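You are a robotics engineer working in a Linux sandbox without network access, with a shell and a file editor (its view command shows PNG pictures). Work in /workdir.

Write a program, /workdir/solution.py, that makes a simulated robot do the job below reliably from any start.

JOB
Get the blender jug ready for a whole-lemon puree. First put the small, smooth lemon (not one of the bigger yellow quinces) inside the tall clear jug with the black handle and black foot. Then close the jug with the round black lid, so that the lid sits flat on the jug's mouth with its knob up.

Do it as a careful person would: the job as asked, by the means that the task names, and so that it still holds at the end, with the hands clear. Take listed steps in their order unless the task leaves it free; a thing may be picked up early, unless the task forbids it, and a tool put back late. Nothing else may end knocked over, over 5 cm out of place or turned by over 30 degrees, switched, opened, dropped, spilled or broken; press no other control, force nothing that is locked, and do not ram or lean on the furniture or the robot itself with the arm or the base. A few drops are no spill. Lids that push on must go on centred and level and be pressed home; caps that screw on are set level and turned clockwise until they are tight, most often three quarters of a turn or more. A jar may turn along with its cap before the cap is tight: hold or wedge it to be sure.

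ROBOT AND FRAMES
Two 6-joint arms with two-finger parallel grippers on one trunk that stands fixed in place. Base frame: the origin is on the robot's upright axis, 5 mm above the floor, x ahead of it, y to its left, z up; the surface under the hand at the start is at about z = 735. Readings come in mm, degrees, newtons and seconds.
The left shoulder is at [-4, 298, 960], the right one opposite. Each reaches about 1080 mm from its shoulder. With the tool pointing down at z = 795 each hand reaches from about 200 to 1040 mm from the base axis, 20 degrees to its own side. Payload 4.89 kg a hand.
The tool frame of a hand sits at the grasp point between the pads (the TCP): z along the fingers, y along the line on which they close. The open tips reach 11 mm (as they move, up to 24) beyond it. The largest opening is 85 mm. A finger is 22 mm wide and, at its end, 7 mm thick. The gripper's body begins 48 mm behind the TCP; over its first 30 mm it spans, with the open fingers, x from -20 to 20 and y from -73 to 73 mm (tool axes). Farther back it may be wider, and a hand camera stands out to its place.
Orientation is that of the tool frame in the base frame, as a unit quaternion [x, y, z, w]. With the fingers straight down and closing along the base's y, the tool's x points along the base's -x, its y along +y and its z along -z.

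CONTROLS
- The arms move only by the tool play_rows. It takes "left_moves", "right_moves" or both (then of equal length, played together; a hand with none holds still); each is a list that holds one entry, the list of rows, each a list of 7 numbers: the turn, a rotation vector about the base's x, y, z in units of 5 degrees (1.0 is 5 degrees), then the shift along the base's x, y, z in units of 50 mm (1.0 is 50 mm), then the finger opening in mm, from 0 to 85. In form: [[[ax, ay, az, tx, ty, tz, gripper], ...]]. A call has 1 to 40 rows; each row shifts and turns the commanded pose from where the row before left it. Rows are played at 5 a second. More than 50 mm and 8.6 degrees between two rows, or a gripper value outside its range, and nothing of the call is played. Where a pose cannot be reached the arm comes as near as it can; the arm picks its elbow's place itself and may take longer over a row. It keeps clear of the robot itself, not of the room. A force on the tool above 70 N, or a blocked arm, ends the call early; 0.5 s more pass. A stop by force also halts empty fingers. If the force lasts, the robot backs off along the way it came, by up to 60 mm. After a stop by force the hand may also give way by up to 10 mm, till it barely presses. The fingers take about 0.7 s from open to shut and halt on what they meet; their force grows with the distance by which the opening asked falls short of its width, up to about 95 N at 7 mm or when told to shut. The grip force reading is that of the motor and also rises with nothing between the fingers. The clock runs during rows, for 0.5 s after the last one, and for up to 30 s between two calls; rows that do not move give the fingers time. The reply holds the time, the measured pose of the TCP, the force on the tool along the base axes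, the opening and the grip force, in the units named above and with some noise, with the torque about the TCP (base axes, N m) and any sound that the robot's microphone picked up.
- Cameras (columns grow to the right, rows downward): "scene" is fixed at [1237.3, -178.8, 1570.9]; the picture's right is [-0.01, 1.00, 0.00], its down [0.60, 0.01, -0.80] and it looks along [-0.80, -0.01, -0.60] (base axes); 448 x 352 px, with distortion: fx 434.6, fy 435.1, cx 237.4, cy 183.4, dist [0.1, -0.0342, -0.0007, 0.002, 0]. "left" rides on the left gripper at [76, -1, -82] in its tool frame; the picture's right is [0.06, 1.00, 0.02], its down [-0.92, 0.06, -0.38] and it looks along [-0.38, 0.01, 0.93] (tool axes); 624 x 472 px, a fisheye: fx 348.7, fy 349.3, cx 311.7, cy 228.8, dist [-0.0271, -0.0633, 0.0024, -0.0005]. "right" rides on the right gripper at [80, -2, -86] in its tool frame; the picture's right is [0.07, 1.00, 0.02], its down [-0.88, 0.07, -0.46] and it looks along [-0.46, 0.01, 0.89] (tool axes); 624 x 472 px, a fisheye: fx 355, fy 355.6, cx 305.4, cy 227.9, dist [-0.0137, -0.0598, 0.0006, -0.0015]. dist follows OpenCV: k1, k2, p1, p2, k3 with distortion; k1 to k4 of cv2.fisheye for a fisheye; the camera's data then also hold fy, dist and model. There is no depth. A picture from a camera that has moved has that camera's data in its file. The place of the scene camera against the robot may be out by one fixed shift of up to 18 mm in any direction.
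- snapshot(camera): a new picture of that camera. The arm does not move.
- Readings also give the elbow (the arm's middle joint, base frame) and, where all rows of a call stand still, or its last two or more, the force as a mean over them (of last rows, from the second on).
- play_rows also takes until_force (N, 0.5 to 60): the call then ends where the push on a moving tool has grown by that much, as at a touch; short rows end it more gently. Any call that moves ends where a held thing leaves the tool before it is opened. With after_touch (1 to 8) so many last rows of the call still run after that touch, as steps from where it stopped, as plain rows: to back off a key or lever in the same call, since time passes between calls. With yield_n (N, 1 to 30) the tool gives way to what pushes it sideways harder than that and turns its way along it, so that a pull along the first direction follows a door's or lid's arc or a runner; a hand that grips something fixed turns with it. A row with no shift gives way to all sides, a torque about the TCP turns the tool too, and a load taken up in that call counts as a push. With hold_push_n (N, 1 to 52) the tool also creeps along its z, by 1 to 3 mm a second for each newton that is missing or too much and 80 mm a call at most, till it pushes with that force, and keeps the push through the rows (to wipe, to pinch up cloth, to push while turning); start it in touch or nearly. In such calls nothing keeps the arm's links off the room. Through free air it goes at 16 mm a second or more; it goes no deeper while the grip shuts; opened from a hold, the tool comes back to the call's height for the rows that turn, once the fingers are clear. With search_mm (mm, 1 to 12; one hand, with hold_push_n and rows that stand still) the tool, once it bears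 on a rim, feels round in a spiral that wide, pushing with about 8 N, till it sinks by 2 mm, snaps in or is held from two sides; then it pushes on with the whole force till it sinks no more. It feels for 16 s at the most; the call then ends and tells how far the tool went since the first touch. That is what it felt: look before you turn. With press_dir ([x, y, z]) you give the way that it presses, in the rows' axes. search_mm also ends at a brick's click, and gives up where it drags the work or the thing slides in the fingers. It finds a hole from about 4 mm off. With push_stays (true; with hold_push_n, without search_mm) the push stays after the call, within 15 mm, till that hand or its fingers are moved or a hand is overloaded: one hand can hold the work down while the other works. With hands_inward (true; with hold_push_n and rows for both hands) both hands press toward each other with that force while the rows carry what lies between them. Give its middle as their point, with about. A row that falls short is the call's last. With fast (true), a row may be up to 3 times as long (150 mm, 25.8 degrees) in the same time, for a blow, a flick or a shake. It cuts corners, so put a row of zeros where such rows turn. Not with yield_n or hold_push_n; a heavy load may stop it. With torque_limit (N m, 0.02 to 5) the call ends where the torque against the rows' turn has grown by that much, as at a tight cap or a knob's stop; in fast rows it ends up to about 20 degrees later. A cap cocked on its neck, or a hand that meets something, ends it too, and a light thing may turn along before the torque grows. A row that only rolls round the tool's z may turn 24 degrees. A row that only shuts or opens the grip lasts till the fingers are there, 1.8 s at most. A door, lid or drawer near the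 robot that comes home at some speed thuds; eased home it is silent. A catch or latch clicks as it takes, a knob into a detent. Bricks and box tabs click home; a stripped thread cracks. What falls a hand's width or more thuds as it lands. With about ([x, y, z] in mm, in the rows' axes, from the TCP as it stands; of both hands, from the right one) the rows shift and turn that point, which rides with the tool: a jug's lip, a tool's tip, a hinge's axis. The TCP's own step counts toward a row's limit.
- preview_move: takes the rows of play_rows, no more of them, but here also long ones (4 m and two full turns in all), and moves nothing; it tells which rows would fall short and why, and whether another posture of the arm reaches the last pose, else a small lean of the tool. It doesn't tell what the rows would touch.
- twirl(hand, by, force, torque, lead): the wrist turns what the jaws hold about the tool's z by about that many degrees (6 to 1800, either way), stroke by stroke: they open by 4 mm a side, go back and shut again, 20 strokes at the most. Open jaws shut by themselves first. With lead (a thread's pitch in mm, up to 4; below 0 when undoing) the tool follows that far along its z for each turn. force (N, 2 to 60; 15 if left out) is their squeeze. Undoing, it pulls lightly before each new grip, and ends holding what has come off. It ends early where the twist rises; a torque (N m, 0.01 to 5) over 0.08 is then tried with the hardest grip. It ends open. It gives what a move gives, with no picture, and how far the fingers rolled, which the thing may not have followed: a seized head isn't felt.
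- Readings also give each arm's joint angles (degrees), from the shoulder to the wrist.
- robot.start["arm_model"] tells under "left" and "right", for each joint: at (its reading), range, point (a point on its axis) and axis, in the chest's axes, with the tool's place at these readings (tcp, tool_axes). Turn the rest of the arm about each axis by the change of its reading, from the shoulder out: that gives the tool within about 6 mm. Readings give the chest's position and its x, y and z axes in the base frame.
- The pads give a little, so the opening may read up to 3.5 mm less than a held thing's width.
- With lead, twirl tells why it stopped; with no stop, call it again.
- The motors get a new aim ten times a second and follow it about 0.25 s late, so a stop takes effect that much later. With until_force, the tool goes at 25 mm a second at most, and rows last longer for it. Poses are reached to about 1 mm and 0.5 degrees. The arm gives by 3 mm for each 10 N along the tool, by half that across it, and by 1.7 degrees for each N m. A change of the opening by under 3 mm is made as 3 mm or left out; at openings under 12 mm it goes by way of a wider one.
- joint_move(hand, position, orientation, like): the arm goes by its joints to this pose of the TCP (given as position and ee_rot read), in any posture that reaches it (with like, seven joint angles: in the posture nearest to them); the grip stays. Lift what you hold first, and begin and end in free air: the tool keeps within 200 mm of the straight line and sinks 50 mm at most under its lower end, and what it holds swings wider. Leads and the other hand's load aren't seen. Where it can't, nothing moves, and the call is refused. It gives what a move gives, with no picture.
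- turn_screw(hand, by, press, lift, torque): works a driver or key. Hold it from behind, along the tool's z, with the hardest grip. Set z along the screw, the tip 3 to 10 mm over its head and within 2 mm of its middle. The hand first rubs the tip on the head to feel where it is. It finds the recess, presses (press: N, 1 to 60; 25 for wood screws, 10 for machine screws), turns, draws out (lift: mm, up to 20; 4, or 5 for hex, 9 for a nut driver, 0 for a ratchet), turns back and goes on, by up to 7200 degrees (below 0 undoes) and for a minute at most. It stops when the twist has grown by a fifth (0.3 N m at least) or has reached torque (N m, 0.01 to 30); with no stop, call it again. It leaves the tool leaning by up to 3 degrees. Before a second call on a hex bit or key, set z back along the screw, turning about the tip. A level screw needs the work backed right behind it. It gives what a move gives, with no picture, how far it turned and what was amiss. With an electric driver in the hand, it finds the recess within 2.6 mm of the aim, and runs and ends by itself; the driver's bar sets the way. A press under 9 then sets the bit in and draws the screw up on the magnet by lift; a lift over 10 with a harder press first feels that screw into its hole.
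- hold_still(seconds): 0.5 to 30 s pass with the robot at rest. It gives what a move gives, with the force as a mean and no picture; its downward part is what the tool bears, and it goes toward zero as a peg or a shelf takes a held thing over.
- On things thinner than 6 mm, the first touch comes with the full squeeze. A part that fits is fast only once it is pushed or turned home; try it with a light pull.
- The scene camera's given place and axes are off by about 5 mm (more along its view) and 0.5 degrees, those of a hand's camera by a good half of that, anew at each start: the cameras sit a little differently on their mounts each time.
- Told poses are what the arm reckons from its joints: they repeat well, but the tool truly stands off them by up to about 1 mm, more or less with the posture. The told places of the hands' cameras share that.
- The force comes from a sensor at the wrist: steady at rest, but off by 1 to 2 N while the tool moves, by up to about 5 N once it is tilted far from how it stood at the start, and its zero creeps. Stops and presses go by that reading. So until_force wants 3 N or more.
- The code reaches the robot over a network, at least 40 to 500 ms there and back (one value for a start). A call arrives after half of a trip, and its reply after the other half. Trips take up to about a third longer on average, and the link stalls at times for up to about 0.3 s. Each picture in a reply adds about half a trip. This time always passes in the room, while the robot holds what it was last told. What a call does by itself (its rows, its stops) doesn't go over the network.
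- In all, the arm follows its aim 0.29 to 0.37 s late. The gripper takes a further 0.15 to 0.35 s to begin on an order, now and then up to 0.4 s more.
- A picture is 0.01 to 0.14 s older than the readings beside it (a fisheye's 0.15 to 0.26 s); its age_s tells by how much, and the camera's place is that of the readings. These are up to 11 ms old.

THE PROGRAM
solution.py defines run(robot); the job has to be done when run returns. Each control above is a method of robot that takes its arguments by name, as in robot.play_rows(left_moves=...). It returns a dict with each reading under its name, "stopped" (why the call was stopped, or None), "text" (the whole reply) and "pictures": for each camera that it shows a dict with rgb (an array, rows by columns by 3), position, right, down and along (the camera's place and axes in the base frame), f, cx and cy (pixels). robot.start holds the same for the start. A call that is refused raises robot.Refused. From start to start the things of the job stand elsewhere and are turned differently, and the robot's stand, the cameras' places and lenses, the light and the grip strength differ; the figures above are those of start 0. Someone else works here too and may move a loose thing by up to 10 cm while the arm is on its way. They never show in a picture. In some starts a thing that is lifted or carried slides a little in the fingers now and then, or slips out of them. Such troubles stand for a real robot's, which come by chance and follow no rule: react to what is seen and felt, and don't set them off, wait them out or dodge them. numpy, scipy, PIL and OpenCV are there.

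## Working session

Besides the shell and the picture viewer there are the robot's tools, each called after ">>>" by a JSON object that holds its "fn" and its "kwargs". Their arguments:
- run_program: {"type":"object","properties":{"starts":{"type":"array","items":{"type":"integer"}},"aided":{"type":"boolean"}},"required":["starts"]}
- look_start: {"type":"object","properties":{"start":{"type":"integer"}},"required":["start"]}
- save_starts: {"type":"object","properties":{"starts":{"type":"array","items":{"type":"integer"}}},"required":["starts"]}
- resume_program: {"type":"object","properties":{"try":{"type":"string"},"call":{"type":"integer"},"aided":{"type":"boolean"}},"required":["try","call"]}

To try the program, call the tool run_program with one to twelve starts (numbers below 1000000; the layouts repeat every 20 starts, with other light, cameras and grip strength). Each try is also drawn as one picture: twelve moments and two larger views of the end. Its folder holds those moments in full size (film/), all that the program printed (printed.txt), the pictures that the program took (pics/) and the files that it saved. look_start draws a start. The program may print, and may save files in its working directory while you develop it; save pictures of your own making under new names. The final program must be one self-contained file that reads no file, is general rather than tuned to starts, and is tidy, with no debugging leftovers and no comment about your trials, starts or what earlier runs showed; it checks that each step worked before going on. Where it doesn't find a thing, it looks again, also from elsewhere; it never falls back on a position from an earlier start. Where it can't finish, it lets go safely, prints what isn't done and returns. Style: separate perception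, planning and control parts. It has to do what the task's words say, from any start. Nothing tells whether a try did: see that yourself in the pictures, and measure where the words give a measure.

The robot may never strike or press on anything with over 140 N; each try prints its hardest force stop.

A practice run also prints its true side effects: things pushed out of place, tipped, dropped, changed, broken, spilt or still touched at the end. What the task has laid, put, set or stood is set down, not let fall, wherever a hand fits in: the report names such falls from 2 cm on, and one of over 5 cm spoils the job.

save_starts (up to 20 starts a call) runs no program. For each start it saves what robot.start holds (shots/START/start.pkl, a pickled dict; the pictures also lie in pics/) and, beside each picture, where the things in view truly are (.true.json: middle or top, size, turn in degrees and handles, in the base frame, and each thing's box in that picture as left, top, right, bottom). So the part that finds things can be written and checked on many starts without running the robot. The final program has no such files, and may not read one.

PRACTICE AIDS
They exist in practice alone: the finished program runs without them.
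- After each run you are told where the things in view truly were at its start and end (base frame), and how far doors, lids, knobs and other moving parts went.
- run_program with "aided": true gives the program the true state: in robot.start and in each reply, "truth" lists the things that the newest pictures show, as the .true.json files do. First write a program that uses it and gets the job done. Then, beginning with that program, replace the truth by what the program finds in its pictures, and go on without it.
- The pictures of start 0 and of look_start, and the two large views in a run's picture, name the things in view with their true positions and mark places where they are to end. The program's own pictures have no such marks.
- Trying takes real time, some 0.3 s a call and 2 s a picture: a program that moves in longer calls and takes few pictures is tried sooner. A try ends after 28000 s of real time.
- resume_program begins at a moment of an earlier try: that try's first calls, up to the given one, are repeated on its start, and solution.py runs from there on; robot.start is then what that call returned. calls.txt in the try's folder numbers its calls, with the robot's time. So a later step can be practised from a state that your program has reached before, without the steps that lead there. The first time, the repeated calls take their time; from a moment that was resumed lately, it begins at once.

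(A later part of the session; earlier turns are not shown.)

```bash
cd /workdir && ls && cat src/a_head.py src/b_perception.py
```

```text
build.sh
dev
pics
runs
shots
solution.py
src
start0
v
"""Put the lemon into the blender jug, then close the jug with its lid.

Lengths are in mm, angles in degrees and forces in N, all in the base frame
unless a name or a docstring says otherwise.
"""
from dataclasses import dataclass, field, replace
from functools import cached_property

import cv2
import numpy as np
from scipy import ndimage
from scipy.optimize import least_squares
from scipy.spatial import cKDTree
from scipy.spatial.transform import Rotation

HANDS = ("left", "right")
SIDE = {"left": 1, "right": -1}
OTHER = {"left": "right", "right": "left"}
UP = np.array([0.0, 0.0, 1.0])
FULL_OPENING = 85.0

# Proportions of the blender, in lid radii. They say where to start looking and feeling.
LID_EDGE_HEIGHT = 0.24   # the lid's edge above its underside
LID_HEIGHT = 0.53        # the knob's top above the underside
LID_PLUG_DEPTH = 0.165   # the part that enters the mouth
KNOB_WIDTH = 0.71
MOUTH_RADIUS = 0.94
JUG_HEIGHT = 2.77
HANDLE_REACH = 1.67      # from the jug's axis
FOOT_RADIUS = 0.69
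FOOT_HEIGHT = 0.36
HUB_RADIUS = 0.39        # the steel disc in the jug's floor
LEMON_RADIUS = 0.40


def unit(vectors):
    vectors = np.asarray(vectors, float)
    return vectors / np.maximum(np.linalg.norm(vectors, axis=-1, keepdims=True), 1e-9)


def heading(azimuth):
    """Level unit vector(s) at the given azimuth(s)."""
    angle = np.radians(azimuth)
    return np.stack([np.cos(angle), np.sin(angle), np.zeros_like(angle)], axis=-1)


def azimuth_of(vector):
    return float(np.degrees(np.arctan2(vector[1], vector[0])))


def at_height(point, height):
    return np.array([point[0], point[1], height], float)


def level_distance(a, b):
    return np.linalg.norm((np.asarray(a) - np.asarray(b))[..., :2], axis=-1)


def plane_axes(normal):
    """Two unit vectors (rows) across the normal."""
    first = unit(np.cross([0.0, 1.0, 0.0], normal))
    return np.array([first, np.cross(normal, first)])


def box_points(xs, ys, zs):
    return np.stack(np.meshgrid(xs, ys, zs, indexing="ij"), axis=-1).reshape(-1, 3).astype(float)


@dataclass
class Pose:
    position: np.ndarray
    rotation: Rotation

    @property
    def lean(self):
        """How far the fingers point off straight down."""
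        return float(np.degrees(np.arccos(np.clip(-self.rotation.as_matrix()[2, 2], -1, 1))))

    def to_base(self, points):
        return self.position + self.rotation.apply(np.array(points, float))

    def inverse(self):
        return Pose(-self.rotation.inv().apply(self.position), self.rotation.inv())

    def shifted(self, shift):
        return Pose(self.position + shift, self.rotation)

    def offset(self, tool_shift):
        return Pose(self.to_base(tool_shift), self.rotation)


def tip_reach(opening):
    """How far the finger tips stand out beyond the TCP; they swing on an arc."""
    return float(np.interp(opening, [0, 30, 50, 70, 85], [24, 23.5, 21.5, 17, 11]))


# ----------------------------------------------------------------------------
# Perception
# ----------------------------------------------------------------------------

class View:
    """A picture with its camera model. Layers are looked up by points in space."""

    def __init__(self, picture):
        self.rgb = cv2.GaussianBlur(np.asarray(picture["rgb"], np.float32), (0, 0), 0.7)
        self.position = np.array(picture["position"], float)
        self.axes = unit([picture["right"], picture["down"], picture["along"]])
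        self.focal = np.array([picture["f"], picture.get("fy", picture["f"])])
        self.middle = np.array([picture["cx"], picture["cy"]])
        self.dist = np.r_[picture.get("dist", []), np.zeros(5)]
        self.fisheye = picture.get("model") == "fisheye"
        self.usable = np.ones(self.rgb.shape[:2], np.uint8)

    def project(self, points):
        """Pixels of the points, and whether they lie inside the lens's field."""
        local = (np.asarray(points, float) - self.position) @ self.axes.T
        across = np.maximum(np.hypot(local[..., 0], local[..., 1]), 1e-9)
        angle = np.arctan2(across, local[..., 2])
        limit = 1.05 if self.fisheye else 0.75
        way = local[..., :2] / across[..., None]
        theta = np.minimum(angle, limit + 0.15)[..., None]
        if self.fisheye:
            ideal = way * theta * np.polyval([*self.dist[3::-1], 1], theta ** 2)
        else:
            k1, k2, p1, p2, k3 = self.dist[:5]
            flat, r2 = way * np.tan(theta), np.tan(theta) ** 2
            ideal = (flat * (np.polyval([k3, k2, k1, 1], r2) + 2 * (flat @ [p2, p1])[..., None])
                     + r2 * [p2, p1])
        return ideal * self.focal + self.middle, angle < limit

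    def hide(self, points):
        """Rule out the part of the picture that a convex body covers."""
        hull = cv2.convexHull(np.round(self.project(points)[0]).astype(np.int32))
        cv2.fillConvexPoly(self.usable, hull, 0)
        cv2.polylines(self.usable, [hull], True, 0, 24)

    def hide_gripper(self, tool, opening):
        pad, tip = opening / 2, tip_reach(opening)
        for side in (-1, 1):
            finger = box_points([-11, 11], [side * pad, side * (pad + 8)], [tip, tip - 38])
            pivot = box_points([-15, 15], [side * (pad + 33)], [tip - 45, tip - 58])
            root = box_points([-20, 20], [side * 8, side * 73], [-70])
            self.hide(tool.to_base(np.vstack([finger, pivot])))
            self.hide(tool.to_base(np.vstack([finger[1::2], pivot, root])))
        self.hide(tool.to_base(box_points([-20, 20], [-40, 0, 40], [-60, -80])))

    def sample(self, layer, points):
        """The named layer at the points, NaN where they are not in view."""
        pixels, in_field = self.project(points)
        places = [pixels[..., 1], pixels[..., 0]]
        values = ndimage.map_coordinates(getattr(self, layer), places, order=1, mode="nearest")
        values[(ndimage.map_coordinates(self.usable, places, order=0) == 0) | ~in_field] = np.nan
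        return values

    @cached_property
    def brightness(self):
        """About 1 on the light worktop, whatever the exposure."""
        value = self.rgb.max(axis=2)
        return value / np.float32(max(np.percentile(value, 88), 1.0))

    @cached_property
    def black(self):
        saturation = np.ptp(self.rgb, axis=2) / (self.rgb.max(axis=2) + 60)
        return np.clip((0.68 - self.brightness) / 0.25, 0, 1) * np.clip((0.32 - saturation) / 0.14, 0, 1)

    @cached_property
    def whiteness(self):
        return self.rgb.min(axis=2) * self.brightness / np.maximum(self.rgb.max(axis=2), 1)
< truncated lines 252-471 >
...e(len(xs), len(ys), 3)

    def merge(self, views, layer, height):
        """The layer at that height; steep and near views count most. NaN where unseen."""
        points = self.points + height * UP
        total, weights = 0.0, 0.0
        for view in views:
            values = view.sample(layer, points)
            distance = np.linalg.norm(points - view.position, axis=-1)
            weight = ~np.isnan(values) * ((view.position[2] - height) / distance) ** 4 / distance
            total, weights = total + weight * np.nan_to_num(values), weights + weight
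        return np.where(weights > 0, total / np.maximum(weights, 1e-30), np.nan)

    def ring_mean(self, image, inner, outer, facing=None):
        """The mean over a ring round each cell, or over the sixth of it at an azimuth."""
        steps = np.arange(-int(outer / self.cell), int(outer / self.cell) + 1) * self.cell
        offsets = box_points(steps, steps, [0]).reshape(len(steps), len(steps), 3)
        distance = np.linalg.norm(offsets, axis=-1)
        kernel = ((distance >= inner) & (distance <= outer)).astype(float)
        if facing is not None:
            kernel *= unit(offsets) @ heading(facing) > 0.86
        seen = cv2.filter2D(1.0 - np.isnan(image), -1, kernel)
        total = cv2.filter2D(np.nan_to_num(image), -1, kernel)
        return np.where(seen > 0.5 * kernel.sum(), total / np.maximum(seen, 1), np.nan)

    def peaks(self, score, height, spacing, least):
        """Local maxima as (point, score), best first."""
        score = np.nan_to_num(score)
        tops = (score == ndimage.maximum_filter(score, int(2 * spacing / self.cell))) & (score > least)
        return sorted(zip(self.points[tops] + height * UP, score[tops]), key=lambda peak: -peak[1])


def worktop_plan():
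    return PlanView((150, -900), (1200, 900), 5.0)


def local_plan(centre, half_width):
    return PlanView(centre - half_width, centre + half_width, 4.0)


def best_views(views, shape, count):
    """The views that show the shape most fully and steeply."""
    def quality(view):
        seen = np.mean(~np.isnan(view.sample("shade", shape.outline(view.position)[0])))
        return seen ** 3 * unit(view.position - shape.centre)[2]
    return sorted(views, key=quality, reverse=True)[:count]


def inside_values(view, shape, layer, extent=0.85):
    """The layer's values over the face of a shape."""
    points, _ = shape.outline(view.position)
    middle = points.mean(axis=0)
    shares = extent * np.sqrt(np.linspace(0.01, 1, 24))
    values = view.sample(layer, middle + shares[:, None, None] * (points - middle))
    values = values[~np.isnan(values)]
    return values if len(values) else np.zeros(1)


def is_lid(views, disc):
    return (disc.support > 0.55 and 55 < disc.radius < 95
            and max(inside_values(view, disc, "black").mean() for view in views) > 0.7)


def find_lid(views, heights):
    """Sweep level planes through the views for the plainest black disc."""
    plan, guesses = worktop_plan(), []
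    for height in heights:
        black = plan.merge(views, "black", height)
        for radius in (63.0, 71.0, 79.0):
            score = plan.ring_mean(black, 0, radius - 4) - plan.ring_mean(black, radius + 4, radius + 22)
            guesses += [(value, Disc(point, radius)) for point, value in plan.peaks(score, height, 60, 0.4)]
    guesses.sort(key=lambda guess: -guess[0])
    tried, lids = [], []
    for value, guess in guesses:
        if len(tried) < 6 and all(np.linalg.norm(guess.centre - other) > 50 for other in tried):
            tried.append(guess.centre)
            nearest = best_views(views, guess, 4)
            disc = fit_outline(guess, nearest, LID_EDGE, [30, 30, 40, 15, 0, 0], (14.0, 8.0, 4.0))
            if is_lid(nearest, disc):
                lids.append((value * disc.support, disc))
    return max(lids, key=lambda lid: lid[0])[1] if lids else None


def find_jug_feet(views, worktop, lid_radius, plan):
    """Places, best first, where a dark ring with a steel middle stands on the worktop."""
    height, foot, hub = worktop + FOOT_HEIGHT * lid_radius, FOOT_RADIUS * lid_radius, HUB_RADIUS * lid_radius
    bright, white = (plan.merge(views, layer, height) for layer in ("brightness", "whiteness"))
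    middle, sectors = plan.ring_mean(white, 0, 0.9 * hub), []
    for facing in np.arange(0.0, 360.0, 60.0):
        darker = (plan.ring_mean(bright, 1.2 * foot, 1.6 * foot, facing)
                  - plan.ring_mean(bright, 1.15 * hub, 0.95 * foot, facing))
        whiter = middle - plan.ring_mean(white, 1.15 * hub, 0.95 * foot, facing)
        sectors.append(np.nan_to_num(np.minimum(darker, whiter)))
    score = np.sort(sectors, axis=0)[:4].mean(axis=0)
    return plan.peaks(score, height, 60, 0.04)[:3]


def measure_disc(views, guess, edge, window):
    """Place, height and size of a level circle from views taken side by side."""
    radii = np.arange(0.82 * guess.radius, 1.18 * guess.radius, 1.0)
    circles = [search_circle(view, edge, guess.centre, UP, radii, window) for view in views]
    centre, radius = cross_circles(views, circles)
    starts = [guess, Disc(centre, radius)] if abs(centre[2] - guess.centre[2]) < 60 else [guess]
    return max((fit_outline(start, views, edge, [10, 10, 15, 5, 0, 0]) for start in starts),
               key=lambda disc: disc.support)


def cross_circles(views, circles):
    """The centre where the sights to the circles cross, and the radius at that distance."""
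    across = [np.eye(3) - np.outer(*[unit(circle[0] - view.position)] * 2) for view, circle in zip(views, circles)]
    centre = np.linalg.lstsq(sum(across), sum(a @ view.position for a, view in zip(across, views)), rcond=None)[0]
    radii = [radius * np.linalg.norm(centre - view.position) / np.linalg.norm(point - view.position)
             for view, (point, radius, _) in zip(views, circles)]
    return centre, float(np.median(radii))


def track_disc(view, disc, edge, window):
    """Where a circle of about that height, tilt and size is now."""
    radii = disc.radius * np.arange(0.92, 1.09, 0.02)
    centre, radius, _ = search_circle(view, edge, disc.centre, disc.normal, radii, window)
    found = fit_outline(Disc(centre, radius, disc.slope), [view], edge, [10, 10, 0, 2, 0, 0])
    return replace(found, radius=disc.radius)


def foot_share(views, mouth, worktop):
    """How much of a dark foot shows straight under a mouth."""
    size = mouth.radius / MOUTH_RADIUS
    foot = Disc(at_height(mouth.centre, worktop + FOOT_HEIGHT * size), 0.85 * FOOT_RADIUS * size)
    return np.mean([view.sample("brightness", foot.outline(view.position)[0]) < 0.68 for view in views])


def track_mouth(views, mouth, worktop):
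    """Where the jug's mouth is now, if it stands within a hand's width of where it was."""
    shifts = [np.zeros(3), *(80 * heading(np.arange(0.0, 360.0, 45.0)))]
    found = [track_disc(view, replace(mouth, centre=mouth.centre + shift), GLASS_EDGE, 48.0)
             for view in views for shift in shifts]
    return max(found, key=lambda disc: disc.support + min(foot_share(views, disc, worktop), 0.6))


def is_mouth(views, disc, worktop, lid_radius):
    """Whether a circle suits the lid in size and height, and stands over a dark foot."""
    return (disc.support > 0.55 and abs(disc.radius / lid_radius - MOUTH_RADIUS) < 0.08
            and abs((disc.centre[2] - worktop) / lid_radius - JUG_HEIGHT) < 0.5
            and foot_share(views, disc, worktop) > 0.35)


def find_handle(views, mouth):
    """The azimuth of the jug's handle: a narrow dark bar that stands out from just under the rim."""
    azimuths = np.arange(0.0, 360.0, 3.0)
    spokes = np.linspace(1.15, 1.6, 10)[:, None, None] * heading(azimuths) - 0.25 * UP
    shade = np.array([view.sample("shade", mouth.centre + mouth.radius * spokes) for view in views])
    darker = shade - np.fmax(np.roll(shade, 4, axis=2), np.roll(shade, -4, axis=2))
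    score = np.nan_to_num(np.tanh(darker / 0.3)).mean(axis=(0, 1))
    return float(azimuths[np.argmax(ndimage.uniform_filter1d(score, 3, mode="wrap"))])


def fit_tilted_lid(views, guess):
    """The place and tilt of the lid's edge, whose size is known."""
    return fit_outline(guess, views, LID_EDGE, [10, 10, 6, 0.2, 0.15, 0.15], (14.0, 8.0, 4.0, 2.0))


def find_fruit(views, worktop, plan):
    """Round yellow things that lie on the worktop."""
    height, fruit = worktop + 32.0, []
    peel = np.tanh(np.maximum(plan.merge(views, "peel", height), -0.1) / 0.2)
    score = plan.ring_mean(peel, 12, 26) - 0.7 * plan.ring_mean(peel, 38, 50)
    for point, _ in plan.peaks(score, height, 22, 0.15)[:24]:
        view, *others = best_views(views, Ball(point, 36.0), 3)
        centre, radius, _ = search_circle(view, PEEL_EDGE, point, unit(view.position - point),
                                          np.arange(20.0, 50.0, 1.5), 24.0)
        ball = fit_outline(Ball(centre, radius), [view], PEEL_EDGE, [10, 10, 0, 5], (4.0, 3.0))
        sight = ball.centre - view.position
        scale = (view.position[2] - worktop) / (-sight[2] + ball.radius)
        if ball.support > 0.4:
            resting = Ball(view.position + scale * sight, scale * ball.radius)
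            fruit.append(fit_outline(resting, [view, *others], PEEL_EDGE, [10, 10, 10, 3], (8.0, 5.0, 3.0)))
    fruit.sort(key=lambda ball: -ball.support)
    return [ball for i, ball in enumerate(fruit) if ball.support > 0.35
            and all(level_distance(ball.centre, other.centre) > 25 for other in fruit[:i])]


def measure_ball(views, guess, edge, window):
    """Place and size of a fruit from views taken side by side."""
    radii = np.arange(0.7 * guess.radius, 1.5 * guess.radius, 1.0)
    circles = [search_circle(view, edge, guess.centre, unit(view.position - guess.centre), radii, window)
               for view in views]
    centre, radius = cross_circles(views, circles)
    if np.linalg.norm(centre - guess.centre) > 80:
        return replace(guess, support=0.0)
    return fit_outline(Ball(centre, radius), views, edge, [10, 10, 15, 5], (4.0, 3.0))


def track_ball(view, ball, window):
    """Where a fruit of known size is now, across the line of sight."""
    sight = unit(view.position - ball.centre)
    centre, radius, _ = search_circle(view, YELLOW_EDGE, ball.centre, sight,
                                      ball.radius * np.arange(0.94, 1.1, 0.03), window)
    found = fit_outline(Ball(centre, radius), [view], YELLOW_EDGE, [3, 3, 3, 3], (4.0, 3.0))
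    shift = found.centre - ball.centre
    return Ball(found.centre - (shift @ sight) * sight, ball.radius, found.support)


def refine_ball(views, ball):
    """The exact place of a fruit of known size, from views that cross on it."""
    return fit_outline(ball, views, YELLOW_EDGE, [6, 6, 6, 1], (10.0, 5.0, 3.0))


def leaves_came_along(before, after):
    """Whether leaves kept their place in the picture while the hand moved."""
    def leaves(view):
        dark = view.brightness < 0.6
        return dark & (view.green > max(np.median(view.green[dark]), 0) + 0.1) & (view.usable > 0)
    first, second = leaves(before), leaves(after)
    return first.sum() > 1000 and np.sum(first & second) > 0.7 * np.sum(first | second)


def clutter_points(views, ball, worktop):
    """Points round a fruit that look like something other than bare wood from every side."""
    steps = np.arange(-200.0, 201.0, 4.0)
    points = box_points(steps, steps, np.arange(16.0, 130.0, 4.0)) + at_height(ball.centre, worktop)
    floor = box_points(steps, steps, [0]) + at_height(ball.centre, worktop)
    points = points[np.linalg.norm(points - ball.centre, axis=1) > ball.radius]
    votes = np.zeros(len(points))
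    for view in views:
        if np.isnan(view.sample("yellow", floor)).all():
            continue
        yellow, bright = (view.sample(layer, points) - np.nanmedian(view.sample(layer, floor))
                          for layer in ("yellow", "brightness"))
        dark = bright < -0.4
        odd = (np.abs(yellow) > 0.3) | dark
        sights = points - view.position
        on_fruit = (ball.misfit(view.position, unit(sights)) < 3) & ~dark
        behind = np.linalg.norm(sights, axis=1) > np.linalg.norm(ball.centre - view.position)
        kept = np.isnan(yellow) | np.where(on_fruit, behind, odd)
        points, votes = points[kept], (votes + (odd & ~on_fruit))[kept]
    return points[votes >= 3]


def skin(view, ball):
    """How bright and peel-like a fruit's face is, and the shares of it that a dark calyx and leaves cover."""
    bright, green = (inside_values(view, ball, layer, 0.8) for layer in ("brightness", "green"))
    peel = np.percentile(inside_values(view, ball, "peel", 0.9), 75)
    lit = bright >= np.median(bright)
    dark, leafy = bright < 0.62 * np.median(bright[lit]), green > np.median(green[lit]) + 0.04
    return np.median(bright[lit]), peel, np.mean(dark & ~leafy), np.mean(dark & leafy)


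def lemon_doubt(views, ball, floor, lemon_radius):
    """Low for a small, smooth, yellow ball that rests on the floor; over 1 for anything else."""
    bright, peel, calyx, leaves = np.median([skin(view, ball) for view in views], axis=0)
    gap = ball.centre[2] - ball.radius - floor
    distance = np.linalg.norm(ball.centre - views[0].position)
    blurred_size = 1 + (distance - 410) / 3000
    doubts = [abs(ball.radius / lemon_radius - blurred_size) / 0.1, (abs(gap - 4) - 12) / 20,
              (0.6 - ball.support) / 0.2, (distance - 500) / 400,
              (0.75 - bright) / 0.25, (0.2 - peel) / 0.15, min(calyx / 0.08, 0.5), leaves / 0.4]
    return float(np.linalg.norm(np.maximum(doubts, 0)))


def likely_lemons(views, worktop, lemon_radius, plan):
    """The fruit on the plan, the most lemon-like first."""
    return sorted(find_fruit(views, worktop, plan),
                  key=lambda ball: lemon_doubt(best_views(views, ball, 1), ball, worktop, lemon_radius))


def looks_yellow(view, ball):
    return np.percentile(inside_values(view, ball, "yellow"), 75) > 0.12


def holds_lemon(views, mouth, worktop):
    """Whether views into the jug's mouth show the lemon on its floor."""
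    size = mouth.radius / MOUTH_RADIUS
    guess = Ball(at_height(mouth.centre, worktop + (FOOT_HEIGHT + LEMON_RADIUS) * size), LEMON_RADIUS * size)
    ball = measure_ball(views, guess, YELLOW_EDGE, 35.0)
    return (ball.support > 0.45 and level_distance(ball.centre, mouth.centre) < mouth.radius - 25
            and abs(ball.centre[2] - guess.centre[2]) < 30 and abs(ball.radius / guess.radius - 1) < 0.2
            and all(looks_yellow(view, ball) for view in views))


def looks_unchanged(before, after, centre, half_width):
    """Whether a level patch is the same in two views."""
    points = local_plan(centre, half_width).points + centre[2] * UP
    first, second = (view.sample("shade", points) for view in (before, after))
    seen = ~np.isnan(first + second)
    return seen.mean() > 0.5 and np.corrcoef(first[seen], second[seen])[0, 1] > 0.88
```

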